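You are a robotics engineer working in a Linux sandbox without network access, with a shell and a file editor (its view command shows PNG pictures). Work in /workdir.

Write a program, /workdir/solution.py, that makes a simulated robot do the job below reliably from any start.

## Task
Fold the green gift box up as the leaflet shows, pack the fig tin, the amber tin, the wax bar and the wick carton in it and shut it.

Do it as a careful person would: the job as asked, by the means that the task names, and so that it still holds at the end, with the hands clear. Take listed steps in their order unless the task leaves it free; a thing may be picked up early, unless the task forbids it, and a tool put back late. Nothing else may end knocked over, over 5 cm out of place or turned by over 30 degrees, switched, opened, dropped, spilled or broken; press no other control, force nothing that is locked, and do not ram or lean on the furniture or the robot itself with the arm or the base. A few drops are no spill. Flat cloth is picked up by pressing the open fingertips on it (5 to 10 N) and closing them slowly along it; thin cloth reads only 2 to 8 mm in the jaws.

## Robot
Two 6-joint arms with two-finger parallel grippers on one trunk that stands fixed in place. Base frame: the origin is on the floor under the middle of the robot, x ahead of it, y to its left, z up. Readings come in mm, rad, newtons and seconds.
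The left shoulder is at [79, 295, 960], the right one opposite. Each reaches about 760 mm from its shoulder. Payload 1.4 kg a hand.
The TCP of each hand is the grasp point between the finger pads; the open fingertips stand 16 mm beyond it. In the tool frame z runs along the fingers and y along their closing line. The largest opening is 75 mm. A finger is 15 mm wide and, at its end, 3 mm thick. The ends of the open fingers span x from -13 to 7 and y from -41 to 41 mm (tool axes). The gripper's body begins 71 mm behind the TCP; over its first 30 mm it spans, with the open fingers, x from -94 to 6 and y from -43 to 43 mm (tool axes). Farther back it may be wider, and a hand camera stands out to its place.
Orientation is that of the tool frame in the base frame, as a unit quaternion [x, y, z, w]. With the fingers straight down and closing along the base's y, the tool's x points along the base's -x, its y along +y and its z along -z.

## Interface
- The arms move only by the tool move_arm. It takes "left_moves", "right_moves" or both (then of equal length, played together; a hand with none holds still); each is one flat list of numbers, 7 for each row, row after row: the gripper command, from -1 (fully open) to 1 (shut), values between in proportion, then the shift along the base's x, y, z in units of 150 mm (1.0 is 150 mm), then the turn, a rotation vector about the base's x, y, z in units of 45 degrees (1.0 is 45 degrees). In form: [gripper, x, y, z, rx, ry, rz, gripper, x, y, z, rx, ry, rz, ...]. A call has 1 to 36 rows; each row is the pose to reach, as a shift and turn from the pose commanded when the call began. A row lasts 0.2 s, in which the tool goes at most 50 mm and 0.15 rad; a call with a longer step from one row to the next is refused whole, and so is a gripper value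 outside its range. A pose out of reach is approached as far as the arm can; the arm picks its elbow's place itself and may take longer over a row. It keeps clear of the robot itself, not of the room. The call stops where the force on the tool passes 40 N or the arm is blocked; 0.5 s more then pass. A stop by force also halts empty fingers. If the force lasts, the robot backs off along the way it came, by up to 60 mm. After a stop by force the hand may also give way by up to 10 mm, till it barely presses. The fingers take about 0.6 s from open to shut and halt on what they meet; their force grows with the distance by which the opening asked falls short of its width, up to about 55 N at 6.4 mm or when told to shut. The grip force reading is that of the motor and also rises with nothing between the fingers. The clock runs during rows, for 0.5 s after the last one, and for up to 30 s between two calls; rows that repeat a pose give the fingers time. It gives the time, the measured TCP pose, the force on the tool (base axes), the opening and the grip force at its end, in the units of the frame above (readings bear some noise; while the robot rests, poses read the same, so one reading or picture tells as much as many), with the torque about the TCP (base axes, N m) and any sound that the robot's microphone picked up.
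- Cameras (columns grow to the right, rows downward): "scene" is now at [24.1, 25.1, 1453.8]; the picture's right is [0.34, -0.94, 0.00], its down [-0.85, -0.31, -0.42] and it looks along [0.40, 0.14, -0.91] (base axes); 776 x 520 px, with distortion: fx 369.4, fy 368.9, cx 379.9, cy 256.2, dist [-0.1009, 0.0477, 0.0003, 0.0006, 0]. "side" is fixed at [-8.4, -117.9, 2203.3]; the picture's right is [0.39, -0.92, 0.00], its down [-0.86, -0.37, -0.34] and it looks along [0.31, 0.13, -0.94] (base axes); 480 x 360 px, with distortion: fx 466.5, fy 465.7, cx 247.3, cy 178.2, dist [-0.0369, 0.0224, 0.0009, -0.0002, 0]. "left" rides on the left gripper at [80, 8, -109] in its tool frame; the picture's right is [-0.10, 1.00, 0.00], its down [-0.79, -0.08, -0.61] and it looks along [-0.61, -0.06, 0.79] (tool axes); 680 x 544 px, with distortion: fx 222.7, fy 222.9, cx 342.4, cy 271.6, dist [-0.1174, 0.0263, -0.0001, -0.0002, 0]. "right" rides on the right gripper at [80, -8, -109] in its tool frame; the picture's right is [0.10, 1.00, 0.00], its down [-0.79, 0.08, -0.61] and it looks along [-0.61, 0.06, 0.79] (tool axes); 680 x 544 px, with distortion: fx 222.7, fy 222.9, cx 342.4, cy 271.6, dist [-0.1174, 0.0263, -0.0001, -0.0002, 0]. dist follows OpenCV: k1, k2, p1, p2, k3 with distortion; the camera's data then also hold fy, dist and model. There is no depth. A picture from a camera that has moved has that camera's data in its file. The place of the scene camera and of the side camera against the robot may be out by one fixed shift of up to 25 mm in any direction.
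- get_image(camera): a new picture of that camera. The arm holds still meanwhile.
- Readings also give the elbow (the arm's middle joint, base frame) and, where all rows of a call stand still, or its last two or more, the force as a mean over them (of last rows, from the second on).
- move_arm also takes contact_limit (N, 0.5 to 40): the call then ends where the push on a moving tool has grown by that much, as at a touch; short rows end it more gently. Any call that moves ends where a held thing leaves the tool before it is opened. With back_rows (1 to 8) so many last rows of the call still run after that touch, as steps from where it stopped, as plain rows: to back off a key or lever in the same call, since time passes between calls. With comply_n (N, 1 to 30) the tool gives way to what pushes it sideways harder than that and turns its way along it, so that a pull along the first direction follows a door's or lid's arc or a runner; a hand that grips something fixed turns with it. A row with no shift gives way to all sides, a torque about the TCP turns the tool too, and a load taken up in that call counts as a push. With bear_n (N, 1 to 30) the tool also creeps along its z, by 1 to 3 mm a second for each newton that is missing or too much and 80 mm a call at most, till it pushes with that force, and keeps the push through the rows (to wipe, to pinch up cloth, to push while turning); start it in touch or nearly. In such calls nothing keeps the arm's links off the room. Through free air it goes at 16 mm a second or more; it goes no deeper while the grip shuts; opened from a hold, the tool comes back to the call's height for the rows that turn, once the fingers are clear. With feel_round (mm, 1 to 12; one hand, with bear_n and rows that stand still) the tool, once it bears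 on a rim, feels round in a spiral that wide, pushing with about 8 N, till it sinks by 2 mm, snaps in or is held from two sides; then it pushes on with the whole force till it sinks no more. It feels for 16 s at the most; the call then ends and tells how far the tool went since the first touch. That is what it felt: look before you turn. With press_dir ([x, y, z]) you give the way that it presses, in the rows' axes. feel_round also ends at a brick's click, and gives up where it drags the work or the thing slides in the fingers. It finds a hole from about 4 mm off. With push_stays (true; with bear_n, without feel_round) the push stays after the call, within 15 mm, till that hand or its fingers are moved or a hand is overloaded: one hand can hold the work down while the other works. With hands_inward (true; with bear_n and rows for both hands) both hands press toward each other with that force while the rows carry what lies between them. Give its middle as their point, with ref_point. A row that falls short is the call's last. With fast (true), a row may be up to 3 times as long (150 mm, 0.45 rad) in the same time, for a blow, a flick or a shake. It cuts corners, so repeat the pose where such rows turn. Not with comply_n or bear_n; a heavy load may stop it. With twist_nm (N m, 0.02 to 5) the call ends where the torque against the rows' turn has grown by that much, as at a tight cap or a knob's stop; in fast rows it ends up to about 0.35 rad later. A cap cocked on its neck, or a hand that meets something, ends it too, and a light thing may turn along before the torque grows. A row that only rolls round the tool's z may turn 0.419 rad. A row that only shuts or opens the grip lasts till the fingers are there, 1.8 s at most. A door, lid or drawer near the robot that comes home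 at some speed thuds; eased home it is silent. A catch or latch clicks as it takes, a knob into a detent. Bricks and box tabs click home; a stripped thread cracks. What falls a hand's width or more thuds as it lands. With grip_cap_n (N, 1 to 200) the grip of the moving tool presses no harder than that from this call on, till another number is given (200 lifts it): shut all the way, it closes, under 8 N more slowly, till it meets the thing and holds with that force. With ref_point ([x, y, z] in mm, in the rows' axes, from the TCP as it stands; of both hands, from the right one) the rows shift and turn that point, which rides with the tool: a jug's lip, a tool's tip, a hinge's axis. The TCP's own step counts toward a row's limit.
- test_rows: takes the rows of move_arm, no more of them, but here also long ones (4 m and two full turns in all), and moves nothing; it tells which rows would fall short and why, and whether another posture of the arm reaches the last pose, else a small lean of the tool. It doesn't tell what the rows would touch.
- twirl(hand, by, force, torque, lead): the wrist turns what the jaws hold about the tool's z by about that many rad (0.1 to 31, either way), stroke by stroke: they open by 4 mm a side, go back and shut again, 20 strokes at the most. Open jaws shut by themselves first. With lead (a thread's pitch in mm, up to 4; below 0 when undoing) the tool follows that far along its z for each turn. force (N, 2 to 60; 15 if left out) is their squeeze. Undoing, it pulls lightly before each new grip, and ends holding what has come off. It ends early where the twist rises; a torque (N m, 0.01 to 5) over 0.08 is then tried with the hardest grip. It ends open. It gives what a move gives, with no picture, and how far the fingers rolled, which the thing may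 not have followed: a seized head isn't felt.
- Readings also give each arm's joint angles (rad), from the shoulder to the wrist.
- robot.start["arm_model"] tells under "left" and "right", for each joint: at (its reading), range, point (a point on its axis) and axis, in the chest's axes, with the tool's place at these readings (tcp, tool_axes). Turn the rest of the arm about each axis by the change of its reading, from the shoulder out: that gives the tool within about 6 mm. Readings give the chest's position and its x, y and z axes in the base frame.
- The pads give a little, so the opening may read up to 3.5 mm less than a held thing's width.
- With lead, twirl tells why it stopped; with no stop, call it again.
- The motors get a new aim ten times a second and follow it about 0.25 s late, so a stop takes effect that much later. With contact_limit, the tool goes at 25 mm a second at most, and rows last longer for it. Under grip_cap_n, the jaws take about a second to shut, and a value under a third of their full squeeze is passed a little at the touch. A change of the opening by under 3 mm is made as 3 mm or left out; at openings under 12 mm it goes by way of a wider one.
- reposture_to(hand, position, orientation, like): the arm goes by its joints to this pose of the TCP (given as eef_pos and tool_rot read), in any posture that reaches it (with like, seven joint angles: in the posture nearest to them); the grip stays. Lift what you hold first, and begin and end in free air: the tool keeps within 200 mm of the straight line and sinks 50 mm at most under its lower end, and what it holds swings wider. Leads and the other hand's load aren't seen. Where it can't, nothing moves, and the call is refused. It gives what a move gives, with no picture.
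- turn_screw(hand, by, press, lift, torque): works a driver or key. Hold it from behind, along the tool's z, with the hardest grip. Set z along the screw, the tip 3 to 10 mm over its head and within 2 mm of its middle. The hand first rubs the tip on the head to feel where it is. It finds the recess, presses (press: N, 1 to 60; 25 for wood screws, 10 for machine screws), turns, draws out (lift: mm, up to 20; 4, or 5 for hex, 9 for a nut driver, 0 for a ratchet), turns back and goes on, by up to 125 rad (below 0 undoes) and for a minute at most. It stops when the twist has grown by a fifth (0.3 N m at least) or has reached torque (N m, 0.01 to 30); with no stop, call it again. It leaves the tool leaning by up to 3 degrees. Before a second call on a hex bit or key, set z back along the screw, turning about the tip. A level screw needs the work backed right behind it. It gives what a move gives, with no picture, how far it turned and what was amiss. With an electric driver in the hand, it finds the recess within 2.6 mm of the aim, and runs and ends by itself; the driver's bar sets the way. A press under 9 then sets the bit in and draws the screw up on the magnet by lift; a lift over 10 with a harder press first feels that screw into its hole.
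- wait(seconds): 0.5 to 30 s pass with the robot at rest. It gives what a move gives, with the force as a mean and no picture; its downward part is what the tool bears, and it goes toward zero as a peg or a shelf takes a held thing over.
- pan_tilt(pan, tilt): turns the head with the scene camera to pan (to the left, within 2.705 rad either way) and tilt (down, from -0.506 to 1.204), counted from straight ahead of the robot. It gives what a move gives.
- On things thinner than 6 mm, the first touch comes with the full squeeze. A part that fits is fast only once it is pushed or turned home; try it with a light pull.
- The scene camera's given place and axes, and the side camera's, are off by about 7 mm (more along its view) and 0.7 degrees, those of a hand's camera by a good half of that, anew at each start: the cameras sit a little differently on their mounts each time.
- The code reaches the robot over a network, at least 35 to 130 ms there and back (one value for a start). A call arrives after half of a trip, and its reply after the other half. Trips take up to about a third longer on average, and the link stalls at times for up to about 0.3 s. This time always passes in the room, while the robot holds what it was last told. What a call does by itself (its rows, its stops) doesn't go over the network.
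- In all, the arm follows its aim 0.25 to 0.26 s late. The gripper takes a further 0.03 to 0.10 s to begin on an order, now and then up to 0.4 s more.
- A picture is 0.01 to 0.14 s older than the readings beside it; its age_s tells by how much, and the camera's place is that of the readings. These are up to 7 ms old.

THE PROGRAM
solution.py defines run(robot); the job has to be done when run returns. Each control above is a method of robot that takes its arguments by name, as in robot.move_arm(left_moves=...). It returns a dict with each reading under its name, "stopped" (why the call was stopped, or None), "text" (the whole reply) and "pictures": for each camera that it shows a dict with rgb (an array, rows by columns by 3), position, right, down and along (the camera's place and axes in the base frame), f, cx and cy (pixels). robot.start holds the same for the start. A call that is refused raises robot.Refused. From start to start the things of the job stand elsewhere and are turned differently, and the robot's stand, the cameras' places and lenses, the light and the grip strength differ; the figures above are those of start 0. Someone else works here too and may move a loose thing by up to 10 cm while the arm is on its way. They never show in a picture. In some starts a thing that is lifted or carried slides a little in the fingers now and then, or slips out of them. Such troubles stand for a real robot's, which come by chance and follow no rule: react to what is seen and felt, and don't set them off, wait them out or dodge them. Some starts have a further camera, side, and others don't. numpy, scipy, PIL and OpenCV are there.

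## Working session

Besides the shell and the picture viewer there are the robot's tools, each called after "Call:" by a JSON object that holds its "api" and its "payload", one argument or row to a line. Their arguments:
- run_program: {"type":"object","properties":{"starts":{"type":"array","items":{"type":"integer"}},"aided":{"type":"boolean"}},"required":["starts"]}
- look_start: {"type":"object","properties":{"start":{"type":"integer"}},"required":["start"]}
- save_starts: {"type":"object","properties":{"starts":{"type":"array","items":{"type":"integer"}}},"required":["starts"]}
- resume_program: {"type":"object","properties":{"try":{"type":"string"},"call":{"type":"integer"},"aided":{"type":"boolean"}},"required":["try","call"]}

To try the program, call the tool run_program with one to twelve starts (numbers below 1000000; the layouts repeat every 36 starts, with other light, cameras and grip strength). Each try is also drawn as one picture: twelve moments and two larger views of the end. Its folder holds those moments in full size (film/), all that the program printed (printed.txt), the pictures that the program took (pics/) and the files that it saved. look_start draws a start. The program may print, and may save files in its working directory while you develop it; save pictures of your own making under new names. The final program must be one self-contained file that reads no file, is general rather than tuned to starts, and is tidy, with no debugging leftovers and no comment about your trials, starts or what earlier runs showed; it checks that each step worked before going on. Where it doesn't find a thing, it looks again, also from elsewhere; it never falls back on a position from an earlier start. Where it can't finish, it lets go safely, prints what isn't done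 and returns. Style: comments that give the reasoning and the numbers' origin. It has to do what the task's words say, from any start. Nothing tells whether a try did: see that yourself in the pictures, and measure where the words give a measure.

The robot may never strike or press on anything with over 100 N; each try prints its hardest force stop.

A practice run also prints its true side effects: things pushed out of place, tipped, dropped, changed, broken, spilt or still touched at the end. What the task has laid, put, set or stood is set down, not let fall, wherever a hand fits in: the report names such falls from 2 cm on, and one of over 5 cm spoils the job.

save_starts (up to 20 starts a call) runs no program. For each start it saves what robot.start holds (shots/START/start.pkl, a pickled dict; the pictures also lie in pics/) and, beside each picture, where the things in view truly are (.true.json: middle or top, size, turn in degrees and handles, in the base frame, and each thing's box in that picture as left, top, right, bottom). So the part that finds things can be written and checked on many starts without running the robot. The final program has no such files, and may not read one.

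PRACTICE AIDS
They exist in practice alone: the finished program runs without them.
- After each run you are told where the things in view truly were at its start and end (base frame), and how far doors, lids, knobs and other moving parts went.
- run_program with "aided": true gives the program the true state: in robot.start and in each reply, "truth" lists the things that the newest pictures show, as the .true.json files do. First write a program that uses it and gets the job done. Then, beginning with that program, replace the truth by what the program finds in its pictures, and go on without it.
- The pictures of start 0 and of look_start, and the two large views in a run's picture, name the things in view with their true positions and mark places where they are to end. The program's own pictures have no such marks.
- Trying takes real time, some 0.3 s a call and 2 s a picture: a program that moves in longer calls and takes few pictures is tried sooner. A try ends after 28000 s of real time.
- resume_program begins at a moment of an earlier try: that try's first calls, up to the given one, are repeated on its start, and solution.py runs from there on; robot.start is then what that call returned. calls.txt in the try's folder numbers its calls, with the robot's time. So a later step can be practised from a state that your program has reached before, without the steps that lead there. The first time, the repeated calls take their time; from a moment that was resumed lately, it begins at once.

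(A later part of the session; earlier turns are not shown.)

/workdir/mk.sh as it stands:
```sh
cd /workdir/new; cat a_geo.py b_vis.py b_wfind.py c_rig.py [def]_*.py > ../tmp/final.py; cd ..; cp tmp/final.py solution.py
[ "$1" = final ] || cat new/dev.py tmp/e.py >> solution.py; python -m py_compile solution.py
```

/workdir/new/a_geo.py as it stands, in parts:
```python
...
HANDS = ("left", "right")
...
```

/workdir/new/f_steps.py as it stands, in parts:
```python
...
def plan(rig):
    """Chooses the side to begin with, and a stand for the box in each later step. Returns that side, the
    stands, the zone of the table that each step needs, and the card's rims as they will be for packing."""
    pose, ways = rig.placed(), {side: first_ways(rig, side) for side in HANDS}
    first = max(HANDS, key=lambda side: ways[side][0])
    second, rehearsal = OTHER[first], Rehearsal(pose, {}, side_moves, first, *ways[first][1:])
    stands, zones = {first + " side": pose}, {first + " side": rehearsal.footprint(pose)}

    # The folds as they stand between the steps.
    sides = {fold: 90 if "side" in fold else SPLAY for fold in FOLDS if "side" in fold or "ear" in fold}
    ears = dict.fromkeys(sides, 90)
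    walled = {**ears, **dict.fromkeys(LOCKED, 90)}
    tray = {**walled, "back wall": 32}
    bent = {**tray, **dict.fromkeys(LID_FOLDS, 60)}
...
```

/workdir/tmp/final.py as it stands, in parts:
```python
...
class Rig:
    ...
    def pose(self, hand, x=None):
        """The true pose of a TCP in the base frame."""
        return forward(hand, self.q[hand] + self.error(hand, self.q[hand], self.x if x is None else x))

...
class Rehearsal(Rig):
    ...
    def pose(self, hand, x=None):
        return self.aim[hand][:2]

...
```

```bash
cd /workdir && python - <<'E'
import sys; sys.path.insert(0,'tmp'); from ed import *
sub('f_steps','''    first = max(HANDS, key=lambda side: ways[side][0])
''','''    # The first side is the handle for turning the blank. In a wide turn the left one passes behind the floor, out of reach.
    first = max(HANDS, key=lambda side: ways[side][0] - (side == "left" and pose[2] < -90))
''')
E
cat new/a_geo.py
```

```text
"""Folds the green gift box in the leaflet's order, packs the four goods in it and shuts it.

The arms are soft and their readings are some degrees out, while the card has to be met to a
millimetre or two. So a model of the blank is fitted to the pictures before each touch; that tells
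where the box is and how far its flaps are folded, and calibrates the arms as they work. All moves
are given in the box's frame. Each step ends with a look, and is done again if it has not worked.
"""
import re
from collections import namedtuple
from contextlib import suppress
from copy import copy
from itertools import product

import cv2
import numpy as np
from scipy.optimize import least_squares
from scipy.spatial import cKDTree
from scipy.spatial.distance import cdist
from scipy.spatial.transform import Rotation

# Lengths are in mm, forces in N, the folds' and the tool's angles in degrees, joints in rad.
HANDS = ("left", "right")
OTHER = {"left": "right", "right": "left"}
SIDE = {"left": 1, "right": -1}
X, Y, Z = np.eye(3)
TABLE = 740.0                    # height of the table top
DOWN = np.diag([-1.0, 1, -1])    # tool axes with the fingers straight down, closing along y
TIP = (1.5, 0, 16)               # middle of the fingers' ends in the tool frame
FACE = (1.5, -4.5, 6)            # the sloping back of a shut finger, on which a card's edge rides
END = (1.5, -3, 16)              # the edge of its end, with which it pushes a flap
EYE = (80, 0, -109)              # about where a hand's camera is


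class Unfinished(Exception):
    """A step that cannot be got done."""


def turned(vector):
    """Matrix of a rotation vector (rad)."""
    return cv2.Rodrigues(np.array(vector, float))[0]


def turn_of(matrix):
    """Rotation vector (rad) of a matrix."""
    return Rotation.from_matrix(matrix).as_rotvec()


def rx(degrees):
    return turned(np.radians(degrees) * X)


def ry(degrees):
    return turned(np.radians(degrees) * Y)


def rz(degrees):
    return turned(np.radians(degrees) * Z)


def heading(degrees):
    return rz(degrees)[:, 0]


def wrap(degrees, period=360):
    return (degrees + period / 2) % period - period / 2


def lean(azimuth, tilt, yaw=0):
    """Attitude of a hand that is turned by yaw and whose fingers point tilt off plumb toward azimuth."""
    return turned(np.radians(tilt) * heading(azimuth - 90)) @ rz(yaw)


def ruler(degrees):
    """Cosine and sine of an angle."""
    return heading(degrees)[:2]


# ---------------------------------------------------------------- arms

# Link lengths and joint ranges are those of robot.start["arm_model"]; the left arm mirrors the right.
SHOULDER = np.array([60, -300, 960.0])
WRIST_TO_TCP = np.array([44, 0, 166.3])
UPPER_ARM, FOREARM = 264.0, np.array([245, 0, 60.0])
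TOOL_AT_ZERO = np.array([[0, 0, 1], [0, 1, 0], [-1, 0, 0.0]])
MIRROR = np.diag([1.0, -1, 1])
JOINT_LOW = np.array([-2.583, -1.536, 0.035, -1.536, 0.035, -2.059])
JOINT_HIGH = np.array([3.019, 2.059, 3.054, 1.536, 3.107, 2.059])
STRETCHED = 0.54                 # the elbow's angle 6 mm short of the arm's full length


def chain(hand, q):
    """TCP, tool axes, a point on each joint's axis and these axes."""
    A = turned(q[0] * Z)
    pitch = q[1] + q[2] - np.pi / 2
    shoulder = SHOULDER + 20 * A[:, 0]
    elbow = shoulder + A @ turned(q[1] * Y)[:, 2] * UPPER_ARM
    wrist = elbow + A @ turned(pitch * Y) @ FOREARM
    B = A @ turned((pitch + q[3]) * Y)
    knuckle = wrist + 74 * B[:, 0]
    R = B @ turned((np.pi / 2 - q[4]) * Z) @ turned(q[5] * X) @ TOOL_AT_ZERO
    p = knuckle + R @ WRIST_TO_TCP
    points = np.array([SHOULDER, shoulder, elbow, wrist, knuckle, knuckle])
    axes = np.array([Z, A[:, 1], A[:, 1], A[:, 1], -B[:, 2], R[:, 2]])
    if hand == "left":
        return MIRROR @ p, MIRROR @ R @ MIRROR, points @ MIRROR, -axes @ MIRROR
    return p, R, points, axes


def forward(hand, q):
    return chain(hand, q)[:2]


def inverse(hand, p, R):
    """Joint angles for a pose of the TCP, or None where the arm is too short."""
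    if hand == "left":
        p, R = MIRROR @ p, MIRROR @ R @ MIRROR
    w = p - R @ WRIST_TO_TCP - SHOULDER
    q1 = np.arctan2(w[1], w[0])
    A = turned(q1 * Z)
    z = A.T @ R[:, 2]
    q5 = np.pi / 2 - np.arcsin(np.clip(z[1], -1, 1))
    pitch = np.arctan2(-z[2], z[0])
    pitch += 2 * np.pi * (pitch < -np.pi / 2)
    M = (A @ turned(pitch * Y) @ turned((np.pi / 2 - q5) * Z)).T @ R @ TOOL_AT_ZERO.T
    out, up = np.hypot(w[0], w[1]) - 20 - 74 * np.cos(pitch), w[2] + 74 * np.sin(pitch)
    span, fore = np.hypot(out, up), np.linalg.norm(FOREARM)
    c = (UPPER_ARM ** 2 + fore ** 2 - span ** 2) / (2 * UPPER_ARM * fore)
    if abs(c) > 1:
        return None
    q2 = np.arctan2(out, up) - np.arccos((UPPER_ARM ** 2 + span ** 2 - fore ** 2) / (2 * UPPER_ARM * span))
    q3 = np.pi - np.arccos(c) + np.arctan2(FOREARM[2], FOREARM[0])
    return np.array([q1, q2, q3, pitch - (q2 + q3 - np.pi / 2), q5, np.arctan2(M[2, 1], M[1, 1])])


# Corners of the gripper's racks and body, of its camera and of the wrist, in the tool frame.
HULL = np.array([(x, y, z) for xs, half, zs in (((-80, 6), 50, (-55, -71)), ((-94, 6), 43, (-71, -101)),
                                                ((65, 95), 22, (-95, -125)), ((-74, -14), 30, (-166, -200)))
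                 for x in np.linspace(*xs, 3) for y in (-half, 0, half) for z in zs], float)
# Corners of a finger, counted from its pad, and of the racks that the fingers run on.
FINGER = np.array([(x, y, z) for z, xs, thick in ((17, (-4, 7), 4), (-13, (-26, 7), 10), (-55, (-55, 7), 28)) for x in xs for y in (-1, thick)], float)
RACKS = HULL[:18]


def room(hand, q):
    """How far (mm) the hand stays off what the robot keeps clear of by itself, as test_rows shows it:
    the plate that the arms stand on, the shoulders, and (but for the camera) the trunk."""
    p, R = forward(hand, q)
    x, y, z = (p + HULL @ R.T).T
    return min(np.maximum(x - 176, z - 878).min(),
               np.maximum(np.hypot(x - SHOULDER[0], np.abs(y) + SHOULDER[1]) - 76, z - 1060).min(),
               np.maximum(x - 144, np.abs(y) - 136)[HULL[:, 0] < 50].min())


def bones(hand, q):
    """Points along the forearm, the wrist and the gripper."""
    p, R, points, _ = chain(hand, q)
    joints = points[2], points[3], points[4], p + R @ (-44, 0, -80)
    return np.concatenate([np.linspace(a, b, n) for a, b, n in zip(joints, joints[1:], (10, 4, 4))])


def leeway(q):
    """How far (rad) the nearest joint is from its end; below zero a pose is out of reach."""
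    # The last bit of the elbow's bend brings the hand little nearer, and counts half.
    return -9.0 if q is None else min((q - JOINT_LOW).min(), q[2] - STRETCHED, ((JOINT_HIGH - q) * (1, 1, 0.5, 1, 1, 1)).min())


# ---------------------------------------------------------------- the blank

# The box's frame: origin on the table under the middle of the floor, u toward the lid, v to the
# left, z up. The outlines are measured on the flat blank.
CARD = 1.5
HALF_U, HALF_V, WALL = 65.5, 86.2, 48.6


def panel(parent, pivot, axis, outline, flip=1):
    outline = np.array(outline, float)[::flip] * [1, flip]
    return parent, np.array([pivot[0], flip * pivot[1], 0.0]), np.array([flip * axis[0], axis[1], 0.0]), outline


def strip(u0, u1, half0, half1):
    return [(u0, -half0), (u1, -half1), (u1, half1), (u0, half0)]


# name: the panel that it hangs on, a point of the crease, the axis that folds it inward, outline
PANELS = {
    "floor": panel(None, (0, 0), (0, 0), strip(-HALF_U, HALF_U, HALF_V, HALF_V)),
    "front wall": panel("floor", (-HALF_U, 0), (0, 1), strip(-114.1, -HALF_U, HALF_V, HALF_V)),
    "wall top": panel("front wall", (-114.1, 0), (0, 1), strip(-120, -114.1, 84, 84)),
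    "inner wall": panel("wall top", (-120, 0), (0, 1), [
        (-165.8, -81.2), (-120, -84), (-120, 84), (-165.8, 81.2), (-165.8, 65), (-168, 63), (-168, 31),
        (-165.8, 29), (-165.8, -29), (-168, -31), (-168, -63), (-165.8, -65)]),
    "back wall": panel("floor", (HALF_U, 0), (0, -1), strip(HALF_U, 114, 84.5, 84.5)),
    "lid": panel("back wall", (114, 0), (0, -1), strip(114, 237.2, 82.1, 82.1)),
    "flap": panel("lid", (237.2, 0), (0, -1), strip(237.2, 277.3, 77, 65.5)),
}
for _hand, _flip in SIDE.items():
    PANELS[_hand + " side"] = panel("floor", (0, HALF_V), (1, 0), [
        (-62.7, HALF_V), (62.7, HALF_V), (62.7, 135.1), (-62.7, 135.1)], _flip)
    PANELS[_hand + " front ear"] = panel(_hand + " side", (-62.7, 0), (0, 1), [
        (-121, 90), (-62.7, 90), (-62.7, 133.5), (-103.5, 133.5), (-121, 124.2)], _flip)
    PANELS[_hand + " back ear"] = panel(_hand + " side", (62.7, 0), (0, -1), [
        (62.7, 90), (117, 90), (117, 124.2), (99.5, 133.4), (62.7, 133.4)], _flip)
    PANELS[_hand + " wing"] = panel("lid", (0, 82.1), (1, 0), [
        (120.5, 82.1), (231.4, 82.1), (215.3, 122.7), (167, 122.7), (150, 115.5), (137, 106.3), (125.5, 93)], _flip)
FOLDS = list(PANELS)[1:]


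def frames(folds):
    """For each panel, the turn and shift that take its flat outline to its place in the box's frame."""
    out = {"floor": (np.eye(3), CARD / 2 * Z)}
    for name in FOLDS:
        parent, pivot, axis, _ = PANELS[name]
        (R0, t0), R = out[parent], turned(np.radians(folds.get(name, 0)) * axis)
        out[name] = R0 @ R, R0 @ (pivot - R @ pivot) + t0
    return out


def hangs_on(name, fold):
    return name is not None and (name == fold or hangs_on(PANELS[name][0], fold))


def within(outline, points):
    a, b = outline, np.roll(outline, -1, 0)
    x, y = points[:, :1], points[:, 1:2]
    with np.errstate(all="ignore"):
        crossed = ((a[:, 1] > y) != (b[:, 1] > y)) & (x < (b - a)[:, 0] * (y - a[:, 1]) / (b - a)[:, 1] + a[:, 0])
    return crossed.sum(1) % 2 == 1


def sample_rims(step=4.0):
    """Points along all outlines: their panel, place, direction, and whether the card is cut there."""
    rows = []
    for name, (*_, outline) in PANELS.items():
        for a, b in zip(outline, np.roll(outline, -1, 0)):
            length = np.linalg.norm(b - a)
            n = int((length - 3) / step)
            rows += [(name, (*a + (b - a) * (1.5 + (i + 0.5) * (length - 3) / n) / length, 0), (*(b - a) / length, 0))
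                     for i in range(n)]
    names, points, along = (np.array(column) for column in zip(*rows))
    beyond = points + 0.2 * np.cross(along, Z)
    creased = np.zeros(len(names), bool)
    for name, (parent, *_, outline) in PANELS.items():
        joined = [n for n in PANELS if n == parent or PANELS[n][0] == name]
        creased |= np.isin(names, joined) & within(outline, beyond)
    return names, points, along, ~creased


RIM_PANEL, RIM_POINT, RIM_ALONG, RIM_CUT = sample_rims()


def sight_lines(placed, eye, points, own=None):
    """Whether the rays from the eye through the points meet card: before the point, and anywhere."""
    rays = points - eye
    before, anywhere = np.zeros((2, len(points)), bool)
    for name, (R, t) in placed.items():
        e, d = (eye - t) @ R, rays @ R
        with np.errstate(all="ignore"):
            s = -e[2] / d[:, 2]
        met = within(PANELS[name][3], e + d * s[:, None]) & (s > 0) & (own != name)
        anywhere |= met
        before |= met & ((1 - s) * np.linalg.norm(rays, axis=1) > 2)
    return before, anywhere
```

```bash
cd /workdir && sed -n '212,500p' new/d_moves.py
```

```text
        rig.folds.update({fold: max(rig.folds[fold], angle) for fold, angle in zip(FRONT, (12, 5, 5))})
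    rig.move({"right": [hold_side(holder, 23, 94), hold_side(holder, 23, 94, push=12)],
              "left": [hand.at((0, length - 26, 5), R, push=(0, -1, -1))]}, step=8)
    rig.unsure(3, 1)
    hand.look(dict.fromkeys(FRONT, 6))
    creased = rig.folds["wall top"] + rig.folds["inner wall"] > 50
    if not creased or rig.folds["front wall"] < 30:
        hand.drive(8, *(hand.at((0, y, 3), R, push=(0, -3, 0)) for y in (62, 52, 42)), step=6)
        hand.go(*(arc(a, 46, FACE, 4, 2) for a in (28, 38, 48, 56)), step=8)
        hand.drive(8, *(arc(a, 38, END, 4) for a in (65, 75, 85, 91, 91)), step=8, rest=2)
        if creased:
            hand.go(*(arc(a, 38, END) for a in (70, 50, 30)), hand.at((0, 74, 5), R), step=10)
    if creased:
        # Card that has been folded before stands as a hook, which fits between the open fingers.
        hand.go(brace(20, 60, 38, 65, 0), brace(25, 32, 38, 65, 0), step=10)
        hand.drive(9, *(brace(a, 32, 38, 65) for a in (45, 60, 75, 86, 91)),
                   *(brace(91, *how) for how in ((32, 38, 45), (30, 26, 38), (26, 16, 34), (18, 8, 30))), step=5, rest=2)
    else:
        # A push close to the wall top bends that rather than the inner wall, which would else meet the floor too soon.
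        hand.go(hand.at((0, 4, 60), rx(-45), 0, push=(0, -3, 0)), step=10)
        hand.drive(14, *(over_top(phi, max(10, 22 - phi / 5), 45, 5 + phi / 25) for phi in range(0, 91, 15)), step=10, rest=2)
        hand.drive(14, *(over_top(phi, 10, 40, 8) for phi in (100, 110, 120)), step=10, rest=2)
        for phi, tilt, force, width in ((130, 40, 11, 20), (140, 35, 9, 17), (148, 30, 7, 13)):
            hand.go(over_top(phi, 10, tilt, force, width), rest=3)
        hand.go(*(over_top(*how, 2) for how in ((135, 16, 30), (135, 28, 24), (142, 38, 16), (150, 40, 6))), step=10, rest=2)


def sink_tabs(rig, hand):
    """Pinches the inner wall upright, so that its tabs stand over their slots, and pushes them in."""
    def astride(tilt, depth, width, push=3, twist=0, nod=6):
        return hand.at((14, CARD / 2, WALL + 1), rz(twist) @ rx(tilt) @ ry(nod), width, (1.5, width / 2, 16 - depth), down(push))

    for tilt, depth, width in ((4, 38, 28), (4, 38, 19), (2, 36, 12.5)):
        hand.go(astride(tilt, depth, width), step=4, rest=3)
    if rig.opening("left") > 16 or hand.place()[2] > 20:
        raise Blocked("the inner wall does not come down")
    # The fingers cannot be set finely under 12 mm. The rest of the way to the wall's 7.5 mm comes from
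    # tilting and twisting them, with no push down, under which the tabs would stick on the floor.
    for tilt, twist in ((6, 0), (9, 0), (9, -5), (9, -9)):
        hand.go(astride(tilt, 35, 12.5, 0, twist), turn=0.02, rest=2)
    # Leaning along the wall by over 20 degrees, the gripper's racks bear on the wall top while the pinch holds.
    for nod, force in ((14, 5), (19, 8), (22, 8), (24, 9), (26, 10)):
        if "click" not in rig.heard:
            hand.go(astride(9, min(42, 26 + nod), 12.5, force, -3, nod), turn=0.03, rest=2)
    hand.go(astride(6, 42, 12.5), turn=0.06)
    hand.go(astride(2, 42, 20), rest=3)


def front_moves(rig):
    """The left hand folds the front wall and locks it; the right one holds the box by its right side."""
    hand, holder = Hand(rig, "left", 90, (-60, HALF_U)), Hand(rig, "right")

    def upright():
        # The wall either stands, or has sprung back to about half of its angles.
        hand.look(dict.fromkeys(FRONT, 4), [dict(zip(FRONT, angles)) for angles in ((90, 80, 99), (52, 50, 60), (42, 35, 68))])
        return rig.folds["front wall"] > 80

    holder.go(*holder.rise(), hold_side(holder, -35, rig.folds["right side"], 40))
    holder.look()
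    holder.go(hold_side(holder, 23, rig.folds["right side"]), step=15)
    holder.grip(0)
    holder.go(hold_side(holder, 23, rig.folds["right side"]), rest=3)
    # With the side a little past upright, its ear lies low enough for the wall top to pass over it.
    holder.go(hold_side(holder, 23, 94))
    rig.folds["right side"] = 92
    rig.unsure(3, 1)
    if rig.folds["front wall"] > 80:
        hand.go(*hand.rise(), hand.at((80, -3, 75), rx(-5), 45))
    if rig.folds["front wall"] > 80 and upright():
        hand.go(hand.at((80, -3, 35), rx(-5)), hand.at((20, -3, 22), rx(-5)), step=20)
    else:
        fold_over(rig, hand, holder)
    sink_tabs(rig, hand)
    hand.go(hand.at((20, -3, 22), rx(-5), 45), hand.at((80, -3, 35), rx(-5)), hand.at((100, -3, 70), rx(0)), hand.at((115, -3, 70), rz(60), 0))
    rig.folds.update(dict.fromkeys(LOCKED, 90))
    rig.unsure(2, 1)
    if upright():
        # A push fit takes up to 25 N. The shut fingers press across the wall top, over the far tab.
        hand.go(hand.at((115, -4, 50), rz(60), 0), step=8, rest=3)
        for force in (8, 16, 24, 30):
            hand.go(hand.at((115, -4, 50), rz(60), 0, push=down(force)), rest=3)
        hand.go(hand.at((115, -4, 50), rz(60)), hand.at((115, -4, 90), rz(60)))
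        rig.locked = "click" in rig.heard
    hand.park()
    holder.go(hold_side(holder, 23, 90))
    holder.grip(40)
    holder.go(hold_side(holder, 23, 90), hold_side(holder, 23, 90), hold_side(holder, -35, 90), step=15)


def clamp(rig):
    """The left hand takes the finished front wall, which is stiff enough to hold the box by, and
    slides the box to its stand."""
    holder = Hand(rig, "left", 90, (0, HALF_U))
    if not rig.clamped:
        holder.go(*holder.rise(), holder.at((0, -3, 80), rx(0), 36))
        holder.look()
        holder.go(holder.at((0, -3, 22), rx(0)), step=15)
        holder.grip(0)
        holder.go(holder.at((0, -3, 22), rx(0)), rest=3)
        rig.clamped = True
    if not rig.at_stand(6, 2):
        way = []
        for pose in np.linspace(rig.placed(), rig.stand, 5)[1:]:
            rig.place(pose)
            way.append(holder.at((0, -3, 22), rx(0)))
        holder.go(*way, step=15, turn=0.08, rest=3)
        rig.unsure(3, 2)
        rig.look("scene")
    return holder


def unclamp(rig, park=True):
    if rig.clamped:
        holder, rig.clamped = Hand(rig, "left", 90, (0, HALF_U)), False
        holder.grip(24)
        holder.go(holder.at((0, -3, 22), rx(0)), rest=3)
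        holder.go(holder.at((0, -3, 58), rx(0)), holder.at((0, 40, 80), rx(-15)), step=20)
        if park:
            holder.park()
        rig.unsure(2, 1)


def settle_box(rig):
    """Leaves the box at its stand, and the left hand out of the way."""
    if not rig.at_stand(15, 5):
        rig.park("right")
        clamp(rig)
    unclamp(rig)


def back_moves(rig):
    """Raises the back wall, with the lid on it, against the back ears. It sinks back to some 30 degrees
    under the lid's weight, which leaves the box open and the lid's flaps in free air."""
    holder, hand = clamp(rig), Hand(rig, "right", 90, (0, HALF_U))
    R, length = rx(-42), 211.8

    def arc(angle, radius, point, normal=0):
        return hand.at(radius * ray(angle), R, 0, point, normal * ray(angle + 90))

    def pitch(angle, push=0):
        return holder.at(rx(-angle) @ (0, -3, 22), rx(-angle), push=down(push))

    hand.go(*hand.rise(), hand.at((0, length + 20, 75), R, 0), hand.at((0, length + 15, 12), R))
    hand.look()
    # The holder rocks the box on its front edge, so that the flap's end lifts and a finger gets under it.
    holder.go(pitch(8), rest=3)
    hand.go(hand.at((0, length - 14, 5), R), step=8)
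    holder.go(pitch(0), pitch(0, 6))
    hand.go(*(arc(a, r, FACE) for a, r in ((8, 210), (16, 211), (24, 212), (32, 212), (40, 212), (48, 212))), step=15)
    hand.go(*(arc(a, 202, END, 1) for a in (56, 64, 72, 80, 88, 93)), step=15, rest=3)
    hand.go(*(arc(a, r, TIP) for a, r in ((80, 202), (70, 202), (60, 202), (45, 205), (42, 245))), step=20)
    rig.folds["back wall"] = 32


# ---------------------------------------------------------------- wings, flap and lid

# For each flap of the lid: where its crease is taken and how that lies, in the frame of the lid's
# crease; the box's turn and the hand's nod at which the right arm reaches it.
WINGS = "left wing", "right wing"
LID_FOLDS = {"left wing": ((82.1, 78, 0), -90, -122, 44), "right wing": ((-82.1, 78, 0), 90, -48, -25), "flap": ((-10, 123.2, 0), 0, -88, 20)}


def on_lid(rig, name, up, place, attitude, width, point, push=(0, 0, 0)):
    """A waypoint in the frame of a crease on the lid; up is 1 with the lid as it rests, 0 with it pressed flat."""
    crease, turn = LID_FOLDS[name][:2]
    wall = up * rig.folds["back wall"]
    L = rx(wall + up * rig.folds["lid"])
    C = L @ rz(turn)
    return Hand(rig, "right", 90, (0, HALF_U)).at(CARD / 2 * Z + WALL * ray(wall) + L @ crease + C @ place, C @ attitude, width, point, C @ push)


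def bend_moves(rig, name):
    """Pinches a flap of the lid and turns it about its crease as far as the wrist goes, which leaves some
    60 degrees. The front flap gets no more: its spring against the inner wall keeps the lid shut."""
    hand, nod = Hand(rig, "right"), LID_FOLDS[name][3]
    peak, low = (108, 0.4) if name == "flap" else (115, 1)

    def at(place, roll, width, up=1.0):
        return on_lid(rig, name, up, place, rx(roll - 90) @ ry(-nod), width, corner(nod))

    def pinch(angle):
        return at(17 * ray(angle), angle, 0, np.interp(angle, (40, peak), (1, low)))

    clamp(rig)
    hand.go(*hand.rise(), at((0, 58, 12), 40, 40))
    hand.look()
    hand.go(at((0, 17, 0), 40, 40), step=20)
    hand.grip(0)
    hand.go(pinch(40), rest=3)
    hand.go(*(pinch(angle) for angle in (65, 85, peak)), rest=3)
    hand.go(pinch(85), pinch(60))
    hand.grip(30)
    hand.go(pinch(60), pinch(60), at(65 * ray(60), 60, 30))
    hand.look({"back wall": 6, name: 6}, near(name, 60, 0, 80))


def flatten_moves(rig, name):
    """Creases a wing right over, so that it stands square and passes inside the box's side. One finger
    presses the lid on the table, 47 mm within the crease, and the other closes over the wing."""
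    hand, (nod, flip) = Hand(rig, "right"), (0, 1) if name == "left wing" else (-20, -1)

    def squeeze(y, z, push=18, up=0.0, lift=0, inward=0):
        """The outer fingertip is at y and z from the crease."""
        w = np.hypot(y + 47, z)
        R = rx(np.degrees(np.arctan2(z, y + 47))) @ ry(-nod) @ rz(90 - 90 * flip)
        return on_lid(rig, name, up, (0, -47, lift), R, w, corner(flip * nod, -flip * w / 2), (0, -inward, -push))

    hand.go(*hand.rise(), squeeze(28, 0, 0, 0.5, 90))
    hand.look({name: 5})
    hand.go(*(squeeze(28, 0, 0, up) for up in (1, 0.5, 0.1)), step=15)
    hand.go(squeeze(28, 2, 0), squeeze(28, 2), step=6)
    for y, z, force in ((17, 10, 0), (8, 22, 2), (-4, 27, 4), (-17, 22, 5), (-23, 13, 5), (-23, 3, 3), (-23, -2, 2)):
        hand.go(squeeze(y, z, inward=force), step=5, turn=0.07)
    hand.go(squeeze(-22, 13), squeeze(-15, 22), squeeze(-2, 27), squeeze(10, 15), squeeze(10, 0, 0, 0.3, 10), squeeze(10, 0, 0, 0.5, 70), step=15)
    rig.unsure(3, 2)
    hand.look({"back wall": 10, name: 6}, near(name, 80, 50, 110))


def shut_moves(rig):
    """The right hand raises the back wall and rolls the lid over; the left one tucks the flap in."""
    hand, other = (Hand(rig, name, 90, (0, HALF_U), -1) for name in ("right", "left"))
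    hinge, heel, span = (-10, 0, WALL + CARD / 2), (-10, 0.8, 38), 66

    def lift(angle, radius, depth, force=0.0):
        return hand.at((-10, 0, 0) + radius * ray(angle), rx(-42) @ ry(-10), 0, (1.5, 0, 16 - depth), force * ray(angle + 90))

    def push(angle, radius=59, width=span, force=1.0):
        """The upper finger on the lid, at an angle from flat open; the lower one comes to back the wall."""
        return hand.at(hinge + radius * ray(angle) + 0.8 * ray(angle - 90), rx(-40) @ ry(-10), width, corner(10, -width / 2), force * ray(angle + 90))

    def rock(tilt, forward, force):
        """The hand rocks about its lower finger, which keeps the back wall on the ears."""
        return hand.at(heel + span * ray(180 - tilt), rx(-tilt) @ ry(-10), span, corner(10, -span / 2), (0, -forward, -force))

    def finger(y, z, force=0):
        return other.at((0, y, z), rx(55), 0, push=(0, force, 0))

    def tuck(lid, flap, depth, force=0):
        """The left fingertip on the flap, but 10 mm over the front wall at the least."""
        _, y, z = hinge + 123.2 * ray(lid) + depth * ray(lid + flap) + 0.8 * ray(lid + flap - 90)
        return finger(y, max(z, 59), force)

    rest = rig.folds["back wall"]
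    clamp(rig)
    hand.go(*hand.rise(), hand.at((0, 240, 130), rx(-42) @ ry(-10), 0))
    hand.look()
    hand.go(lift(rest - 6, 200, 14), lift(rest - 6, 172, 14))
    hand.go(*(lift(a, 172, 14) for a in np.arange(min(rest, 49), 50, 8)), step=15)
    hand.go(*(lift(a, 150, 0, 0.5) for a in (58, 66, 74, 82, 88)), step=15, rest=2)
    rig.folds["back wall"] = 80
    # The left hand makes way for the lid, and from outside keeps the box from sliding.
    unclamp(rig, False)
    other.go(finger(-165, 62))
    other.look({"back wall": 8, "lid": 6})
    other.go(finger(-150, 46), finger(-133, 36), step=10)
    hand.go(push(92, 95, 0), push(96, 80, 33), push(100), step=8, rest=2)
    for angles in ((110, 120), (130, 138), (144, 149)):
        hand.go(*map(push, angles), step=6, rest=2)
    # At 150 degrees the flap's end is still over the front wall. Bent to 112, it points inside that wall.
    rig.folds.update({"back wall": 89, "lid": 61})
    other.go(finger(-170, 62), finger(-172, 115), tuck(150, 20, 40))
    other.look({"back wall": 2, "lid": 6, "flap": 6})
    lid = np.clip(rig.folds["back wall"] + rig.folds["lid"], 144, 157) + 2
    for flap, force in ((50, 0), (70, 1), (90, 3), (112, 4)):
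        rig.move({"left": [tuck(lid, flap, 29, force)], "right": [rock(40, 0.7 * force, 1)]}, step=6, rest=2)
    for share in (0.25, 0.5, 0.75, 1):
        rig.move({"left": [tuck(lid + share * (167 - lid), 112 - 4 * share, 29, 4)], "right": [rock(40 - 18 * share, 2, 2)]}, step=4, rest=2)
    rig.move({"left": [finger(-128, 66), finger(-165, 90)], "right": [rock(22, 0, 2)]}, step=8)
    for tilt, force in ((16, 3), (10, 4), (9, 8)):
        hand.go(rock(tilt, 1, force), step=4, rest=3)
    hand.go(rock(10, 0, 0), hand.at((-10, 10, 60), rx(-15) @ ry(-10), span, corner(10, span / 2)), step=8)
    rig.folds.update(dict.fromkeys(FOLDS, 90))


def press_moves(rig):
    """Presses a lid home that stands a little open, near its front edge."""
    hand = Hand(rig, "left", 90, (0, HALF_U))
    hand.go(*hand.rise(), hand.at((0, -25, 90), rx(0), 0))
    hand.go(hand.at((0, -25, WALL - 2), rx(0)), hand.at((0, -25, WALL - 2), rx(0), push=down(5)), step=5, rest=3)
    hand.go(hand.at((0, -25, 90), rx(0)), step=15)
```

```bash
cd /workdir && cat new/b_vis.py new/b_wfind.py | grep -nE '#|"""|^def |^class |^[A-Z_]+ *(,|=)' | cut -c1-200
```

```text
1:# ---------------------------------------------------------------- pictures
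3:class View:
4:    """A picture with its lens and the camera's pose (axes R: right, down, along; place t)."""
12:        # The bright greys (table top, walls) give the colour cast, which is taken out.
23:        """Notes the part of the picture that a solid in front of the camera takes up."""
51:        """Pixels of the points, and how these move with them (points x 2 x 3)."""
56:def peak(score, strength, offsets, least):
57:    """Along each profile: whether there is a peak, and its place to a fraction of a pixel."""
66:def rim_points(placed, flat, names):
74:def visible_rims(view, folds):
75:    """The rim points that the view should show, either as the end of the green against the table or
76:    as the thin brown line of the cut card: their numbers, flat places, normals in the picture, kinds."""
91:    # The table has to show for 3.5 pixels beyond a rim, and for more than the width of the blank's dark slits.
101:def find_rims(view, px, normal, line, reach):
102:    """Searches across each rim point, by its reach in pixels: whether the rim is there, and where."""
114:    # The card's green is about 0.3 on this scale, the grey table 0; the dark hands are no background.
125:def fit_blank(view, doubt, folds, loose, seed=None):
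126:    """Fits the blank's rims to a view whose pose is given in the box's frame.
131:    """
155:    # The search across the rims narrows from the whole doubt to a few pixels.
167:            # Neighbouring points err alike, so each counts as a quarter; far misses count little.
173:    # A rim that has the dark grey of a hand or the glare of the window on one side could not be found,
174:    # and does not count.
180:def best_fit(fits):
181:    """Of fits in the order of their likelihood, the first that is about as good as any. Green on green
182:    shows little, so a few points' lead is no reason to believe in the unexpected."""
188:def finger_rims():
189:    """Points on the outlines of the open fingers as a hand's camera sees them: place, direction, outside."""
201:def fit_mount(view, R0, t0):
202:    """The pose of a hand's camera in the tool frame, from the open fingers in its picture."""
213:    # First the shift and scale of the whole outline, within the mount's stated error; then each point.
235:# ---------------------------------------------------------------- finding things
237:# The table is searched in a plan view of these cells (base frame).
238:CELL = 4
239:PLAN = np.stack(np.meshgrid(np.arange(0, 1000.0, CELL), np.arange(-640, 800.0, CELL), TABLE, indexing="ij"), -1)[:, :, 0]
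240:TABLE_SIZE = np.array([584, 944])   # measured; its edges run along the base's axes
242:# The leaflet is an A3 sheet that leans back. Its frame: origin at the right end of its foot, y along
243:# the foot. The lower six of its green drawings, measured on it: middle, width and height.
244:SHEET_SIZE, SHEET = (420, 297), np.array([Y, ry(30) @ Z])
245:DRAWINGS = [(np.array([s, t]) + np.array([(-1, -1), (1, -1), (1, 1), (-1, 1)]) * (w / 2, h / 2)) @ SHEET for s, t, w, h in (
249:def brick(length, width, height):
253:def drum(width, height):
257:# The goods as measured in the pictures: their corners round their middles, as they lie;
258:# their hue (degrees from red toward yellow), how far that may be out, and their chroma.
259:GOODS = {"fig tin": drum(49, 19), "amber tin": drum(49, 19), "wax bar": brick(70, 36, 18), "wick carton": brick(88, 30, 18)}
260:COLOURS = {"fig tin": (-23, 26, 0.3), "amber tin": (54, 12, 0.8), "wax bar": (76, 24, 0.17), "wick carton": (26, 15, 0.7)}
263:def plan_view(view, image):
264:    """A one-channel image of a view, laid on the table; nan where the table is out of sight."""
266:    # The top of the arms' plate reaches to x = 170 at z = 855.
272:def greenness(view):
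273:    """In plan: 1 on green, -1 on what is light and not green, 0 where a dark hand may hide something."""
279:def cast(view, polygons, pose, corner, size):
280:    """The cells, counted from a corner, that polygons at a pose (x, y, yaw) cover as seen from the view."""
289:def locate(view, green, polygons, guess, yaws, half=110):
290:    """The pose (x, y, yaw) at which polygons best cover the green and have none round them.
291:    The guess only sets the perspective."""
302:def card(folds):
303:    """All panels' outlines in the box's frame."""
307:def locate_box(view, folds, guess):
313:def locate_leaflet(view, box):
314:    """The pose of the leaflet's foot, from the green that is not the blank's. It faces the robot, within 24 degrees."""
322:def locate_table(view, inside):
323:    """The table's near right corner: where a rectangle of its size has the most contrast along its edges."""
336:def patches(view, name):
337:    """Outlines (pixels) of the patches that have a thing's hue, cut at several strengths of colour."""
349:def hull(view, corners):
354:def outside(polygon, points):
355:    """How far points lie outside a convex polygon; negative inside it."""
361:def on_level(view, pixels, z):
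362:    """Where the rays of pixels meet a level plane."""
367:def fit_good(view, outline, shape, start, glare):
368:    """Fits the outline of a thing that lies flat to a patch; with glare, its top may lack from the patch
369:    in part or whole. Returns its x, y and yaw, and how well the two cover each other (1 at best)."""
377:        # A patch ends half a pixel inside the true outline, give or take x[0].
397:def locate_good(view, name, allowed):
398:    """A thing that lies flat, with its middle at an allowed place: its x, y, yaw and the goodness of the fit."""
404:            # A tin's lid may mirror the window and then has no colour; from close by, its wall tells enough.
405:            # The foot of that wall lies one radius nearer to the camera than the middle.
```

```bash
cd /workdir && sh mk.sh final && python tmp/names.py | grep -v "unused local"; wc solution.py; grep -nE "open\(|pickle|truth|devrun|imwrite" solution.py; md5sum solution.py; cp solution.py tmp/final_v1.py
```

```text
unused globals ['run']
stored never loaded set()
methods unused {'__init__'}
loaded never stored {'fits'}
  2360  16813 118266 solution.py
afc2ce54e418b2f9f2d53bf02a735d42  solution.py
```

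Call:
{"api": "run_program", "payload": {
  "starts": [360,361,362,363,364,365,366,367,368,369,370,371]
}}

```text
start 360: the program ran to its end; ended at 758 s after 410 calls; force stops 0; side effects: none; picture: runs/127_start360/film.png
truly, at the start (base frame, mm): green gift box middle [463.0, 64.0, 741.0], turned -139.0 degrees; fig tin middle [475.0, -266.0, 749.0], turned -104.0 degrees; green gift box inside top [464.0, 63.0, 742.0], turned -139.0 degrees; amber tin middle [344.0, -116.0, 749.0], turned 149.0 degrees; wax bar middle [602.0, 284.0, 749.0], turned -70.0 degrees; wick carton middle [424.0, 386.0, 749.0], turned 168.0 degrees; slat twenty-nine of the second blind middle [212.0, 705.0, 989.0], turned to 0.0 degrees (shut -45.0, open 35.0); slat thirty of the second blind middle [212.0, 705.0, 944.0], turned to 0.0 degrees (shut -45.0, open 35.0); slat twenty-eight of the second blind middle [212.0, 705.0, 1035.0], turned to 0.0 degrees (shut -45.0, open 35.0); slat thirty-one of the second blind middle [212.0, 705.0, 899.0], turned to 0.0 degrees (shut -45.0, open 35.0); green gift box right side middle [379.0, -7.0, 741.0], turned to -0.0 degrees (shut 90.0, open 0.0); slat twenty-seven of the second blind middle [212.0, 705.0, 1080.0], turned to 0.0 degrees (shut -45.0, open 35.0); green gift box right back ear middle [438.0, -75.0, 741.0], turned to 0.0 degrees (shut 90.0, open 0.0); slat thirty-two of the second blind middle [212.0, 705.0, 854.0], turned to 0.0 degrees (shut -45.0, open 35.0); green gift box right front ear middle [320.0, 63.0, 741.0], turned to -0.0 degrees (shut 90.0, open 0.0); slat twenty-six of the second blind middle [212.0, 705.0, 1125.0], turned to 0.0 degrees (shut -45.0, open 35.0)
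truly, at the end (base frame, mm): green gift box middle [351.0, 33.0, 741.0], turned -168.0 degrees; fig tin middle [306.0, 51.0, 752.0], turned -15.0 degrees; green gift box inside top [352.0, 31.0, 742.0], turned -168.0 degrees; amber tin middle [320.0, -6.0, 752.0], turned -133.0 degrees; wax bar middle [398.0, 43.0, 751.0], turned -78.0 degrees; wick carton middle [357.0, 34.0, 751.0], turned 103.0 degrees; green gift box wall top middle [338.0, 94.0, 790.0], turned to 88.5 degrees (shut 90.0, open 0.0); green gift box left front ear middle [394.0, 106.0, 766.0], turned to 89.6 degrees (shut 90.0, open 0.0); green gift box front wall middle [337.0, 97.0, 766.0], turned to 89.4 degrees (shut 90.0, open 0.0); green gift box inner wall middle [339.0, 91.0, 766.0], turned to 90.7 degrees (shut 90.0, open 0.0); green gift box lid flap middle [339.0, 87.0, 765.0], turned to 85.0 degrees (shut 90.0, open 0.0); green gift box right front ear middle [283.0, 82.0, 765.0], turned to 89.6 degrees (shut 90.0, open 0.0); green gift box left side middle [436.0, 51.0, 766.0], turned to 89.6 degrees (shut 90.0, open 0.0); green gift box lid middle [353.0, 27.0, 787.0], turned to 94.7 degrees (shut 90.0, open 0.0); green gift box left lid wing middle [431.0, 46.0, 769.0], turned to 94.1 degrees (shut 90.0, open 0.0); green gift box right back ear middle [307.0, -41.0, 765.0], turned to 89.6 degrees (shut 90.0, open 0.0)
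truly, parts that move: slat twenty-nine of the second blind turns from -45 (shut) to 35 (open) degrees: 0 at the start, 0 to 0 on the way, 0 at the end; slat thirty of the second blind turns from -45 (shut) to 35 (open) degrees: 0 at the start, 0 to 0 on the way, 0 at the end; slat twenty-eight of the second blind turns from -45 (shut) to 35 (open) degrees: 0 at the start, 0 to 0 on the way, 0 at the end; slat thirty-one of the second blind turns from -45 (shut) to 35 (open) degrees: 0 at the start, 0 to 0 on the way, 0 at the end; green gift box right side turns from 90 (shut) to 0 (open) degrees: -0 at the start, -0 to 160.9 on the way, 91.5 at the end; slat twenty-seven of the second blind turns from -45 (shut) to 35 (open) degrees: 0 at the start, 0 to 0 on the way, 0 at the end; green gift box right back ear turns from 90 (shut) to 0 (open) degrees: 0 at the start, -75.5 to 172 on the way, 89.6 at the end; slat thirty-two of the second blind turns from -45 (shut) to 35 (open) degrees: 0 at the start, 0 to 0 on the way, 0 at the end
The box is folded, packed and shut.

start 361: the program ran to its end; ended at 857 s after 469 calls; force stops 0; side effects: none; picture: runs/127_start361/film.png
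truly, at the start (base frame, mm): green gift box middle [501.0, 145.0, 741.0], turned 93.0 degrees; fig tin middle [377.0, -121.0, 749.0], turned 73.0 degrees; green gift box inside top [499.0, 145.0, 742.0], turned 93.0 degrees; amber tin middle [640.0, -79.0, 749.0], turned 173.0 degrees; wax bar middle [594.0, 451.0, 749.0], turned 24.0 degrees; wick carton middle [465.0, 368.0, 749.0], turned -61.0 degrees; green gift box right lid wing middle [317.0, 237.0, 741.0], turned to 0.0 degrees (shut 90.0, open 0.0); green gift box right back ear middle [406.0, 251.0, 741.0], turned to 0.0 degrees (shut 90.0, open 0.0); green gift box lid middle [325.0, 137.0, 741.0], turned to -0.0 degrees (shut 90.0, open 0.0); green gift box back wall middle [411.0, 141.0, 741.0], turned to 0.0 degrees (shut 90.0, open 0.0); green gift box lid flap middle [244.0, 133.0, 741.0], turned to -0.0 degrees (shut 90.0, open 0.0); green gift box right side middle [495.0, 256.0, 741.0], turned to -0.0 degrees (shut 90.0, open 0.0); green gift box left lid wing middle [327.0, 36.0, 741.0], turned to 0.0 degrees (shut 90.0, open 0.0); green gift box left back ear middle [417.0, 31.0, 741.0], turned to 0.0 degrees (shut 90.0, open 0.0); green gift box right front ear middle [587.0, 260.0, 741.0], turned to -0.0 degrees (shut 90.0, open 0.0); green gift box front wall middle [591.0, 150.0, 741.0], turned to -0.0 degrees (shut 90.0, open 0.0)
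truly, at the end (base frame, mm): green gift box middle [383.0, 103.0, 741.0], turned -177.0 degrees; fig tin middle [339.0, 127.0, 752.0], turned 150.0 degrees; green gift box inside top [383.0, 101.0, 742.0], turned -177.0 degrees; amber tin middle [344.0, 71.0, 752.0], turned -146.0 degrees; wax bar middle [430.0, 109.0, 751.0], turned -86.0 degrees; wick carton middle [388.0, 102.0, 751.0], turned -86.0 degrees; green gift box wall top middle [379.0, 166.0, 790.0], turned to 87.4 degrees (shut 90.0, open 0.0); green gift box front wall middle [379.0, 169.0, 766.0], turned to 89.4 degrees (shut 90.0, open 0.0); green gift box inner wall middle [380.0, 162.0, 766.0], turned to 91.7 degrees (shut 90.0, open 0.0); green gift box right front ear middle [323.0, 162.0, 765.0], turned to 89.6 degrees (shut 90.0, open 0.0); green gift box lid flap middle [380.0, 159.0, 765.0], turned to 85.4 degrees (shut 90.0, open 0.0); green gift box left front ear middle [437.0, 169.0, 766.0], turned to 89.6 degrees (shut 90.0, open 0.0); green gift box lid middle [383.0, 97.0, 788.0], turned to 94.4 degrees (shut 90.0, open 0.0); green gift box right lid wing middle [303.0, 94.0, 769.0], turned to 94.2 degrees (shut 90.0, open 0.0); green gift box right side middle [297.0, 98.0, 766.0], turned to 91.1 degrees (shut 90.0, open 0.0); green gift box left lid wing middle [464.0, 104.0, 769.0], turned to 94.5 degrees (shut 90.0, open 0.0)
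truly, parts that move: green gift box right lid wing turns from 90 (shut) to 0 (open) degrees: 0 at the start, 0 to 172 on the way, 94.2 at the end; green gift box right back ear turns from 90 (shut) to 0 (open) degrees: 0 at the start, -17.6 to 169.7 on the way, 90 at the end; green gift box lid turns from 90 (shut) to 0 (open) degrees: -0 at the start, -1.9 to 94.4 on the way, 94.4 at the end; green gift box back wall turns from 90 (shut) to 0 (open) degrees: 0 at the start, -0.6 to 90.6 on the way, 87.6 at the end; green gift box lid flap turns from 90 (shut) to 0 (open) degrees: -0 at the start, -0 to 108.7 on the way, 85.4 at the end; green gift box right side turns from 90 (shut) to 0 (open) degrees: -0 at the start, -0 to 146.6 on the way, 91.1 at the end; green gift box left lid wing turns from 90 (shut) to 0 (open) degrees: 0 at the start, 0 to 172 on the way, 94.5 at the end; green gift box left back ear turns from 90 (shut) to 0 (open) degrees: 0 at the start, -73 to 171.1 on the way, 89.8 at the end
pack the wax bar: the wax bar has to be taken in another way
The box is folded, packed and shut.

start 362: the program ran to its end; ended at 741 s after 399 calls; force stops 0; side effects: none; picture: runs/127_start362/film.png
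truly, at the start (base frame, mm): green gift box middle [454.0, -44.0, 741.0], turned -71.0 degrees; fig tin middle [352.0, -303.0, 749.0], turned -64.0 degrees; green gift box inside top [456.0, -43.0, 742.0], turned -71.0 degrees; amber tin middle [723.0, -170.0, 749.0], turned -81.0 degrees; wax bar middle [444.0, 307.0, 749.0], turned 156.0 degrees; wick carton middle [388.0, 174.0, 749.0], turned -46.0 degrees; green gift box inner wall middle [319.0, -91.0, 741.0], turned to -0.0 degrees (shut 90.0, open 0.0); green gift box wall top middle [344.0, -83.0, 741.0], turned to -0.0 degrees (shut 90.0, open 0.0); green gift box front wall middle [369.0, -74.0, 741.0], turned to -0.0 degrees (shut 90.0, open 0.0); green gift box right front ear middle [404.0, -179.0, 741.0], turned to -0.0 degrees (shut 90.0, open 0.0); green gift box left front ear middle [331.0, 30.0, 741.0], turned to -0.0 degrees (shut 90.0, open 0.0); green gift box right side middle [491.0, -148.0, 741.0], turned to -0.0 degrees (shut 90.0, open 0.0); green gift box left side middle [418.0, 60.0, 741.0], turned to -0.0 degrees (shut 90.0, open 0.0); green gift box left back ear middle [502.0, 90.0, 741.0], turned to 0.0 degrees (shut 90.0, open 0.0); green gift box back wall middle [539.0, -14.0, 741.0], turned to -0.0 degrees (shut 90.0, open 0.0); green gift box right back ear middle [575.0, -119.0, 741.0], turned to 0.0 degrees (shut 90.0, open 0.0)
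truly, at the end (base frame, mm): green gift box middle [365.0, 18.0, 741.0], turned -178.0 degrees; fig tin middle [322.0, 42.0, 752.0], turned 28.0 degrees; green gift box inside top [365.0, 17.0, 742.0], turned -178.0 degrees; amber tin middle [324.0, -16.0, 752.0], turned 15.0 degrees; wax bar middle [414.0, 19.0, 751.0], turned 92.0 degrees; wick carton middle [370.0, 18.0, 751.0], turned 93.0 degrees; green gift box wall top middle [362.0, 81.0, 790.0], turned to 88.6 degrees (shut 90.0, open 0.0); green gift box front wall middle [362.0, 84.0, 766.0], turned to 89.4 degrees (shut 90.0, open 0.0); green gift box inner wall middle [362.0, 78.0, 766.0], turned to 90.5 degrees (shut 90.0, open 0.0); green gift box lid flap middle [362.0, 74.0, 767.0], turned to 86.0 degrees (shut 90.0, open 0.0); green gift box left front ear middle [419.0, 83.0, 766.0], turned to 89.6 degrees (shut 90.0, open 0.0); green gift box right front ear middle [305.0, 79.0, 766.0], turned to 89.6 degrees (shut 90.0, open 0.0); green gift box back wall middle [367.0, -48.0, 766.0], turned to 87.6 degrees (shut 90.0, open 0.0); green gift box right back ear middle [307.0, -47.0, 766.0], turned to 89.8 degrees (shut 90.0, open 0.0); green gift box left back ear middle [427.0, -42.0, 766.0], turned to 89.9 degrees (shut 90.0, open 0.0); green gift box lid middle [365.0, 12.0, 788.0], turned to 93.8 degrees (shut 90.0, open 0.0)
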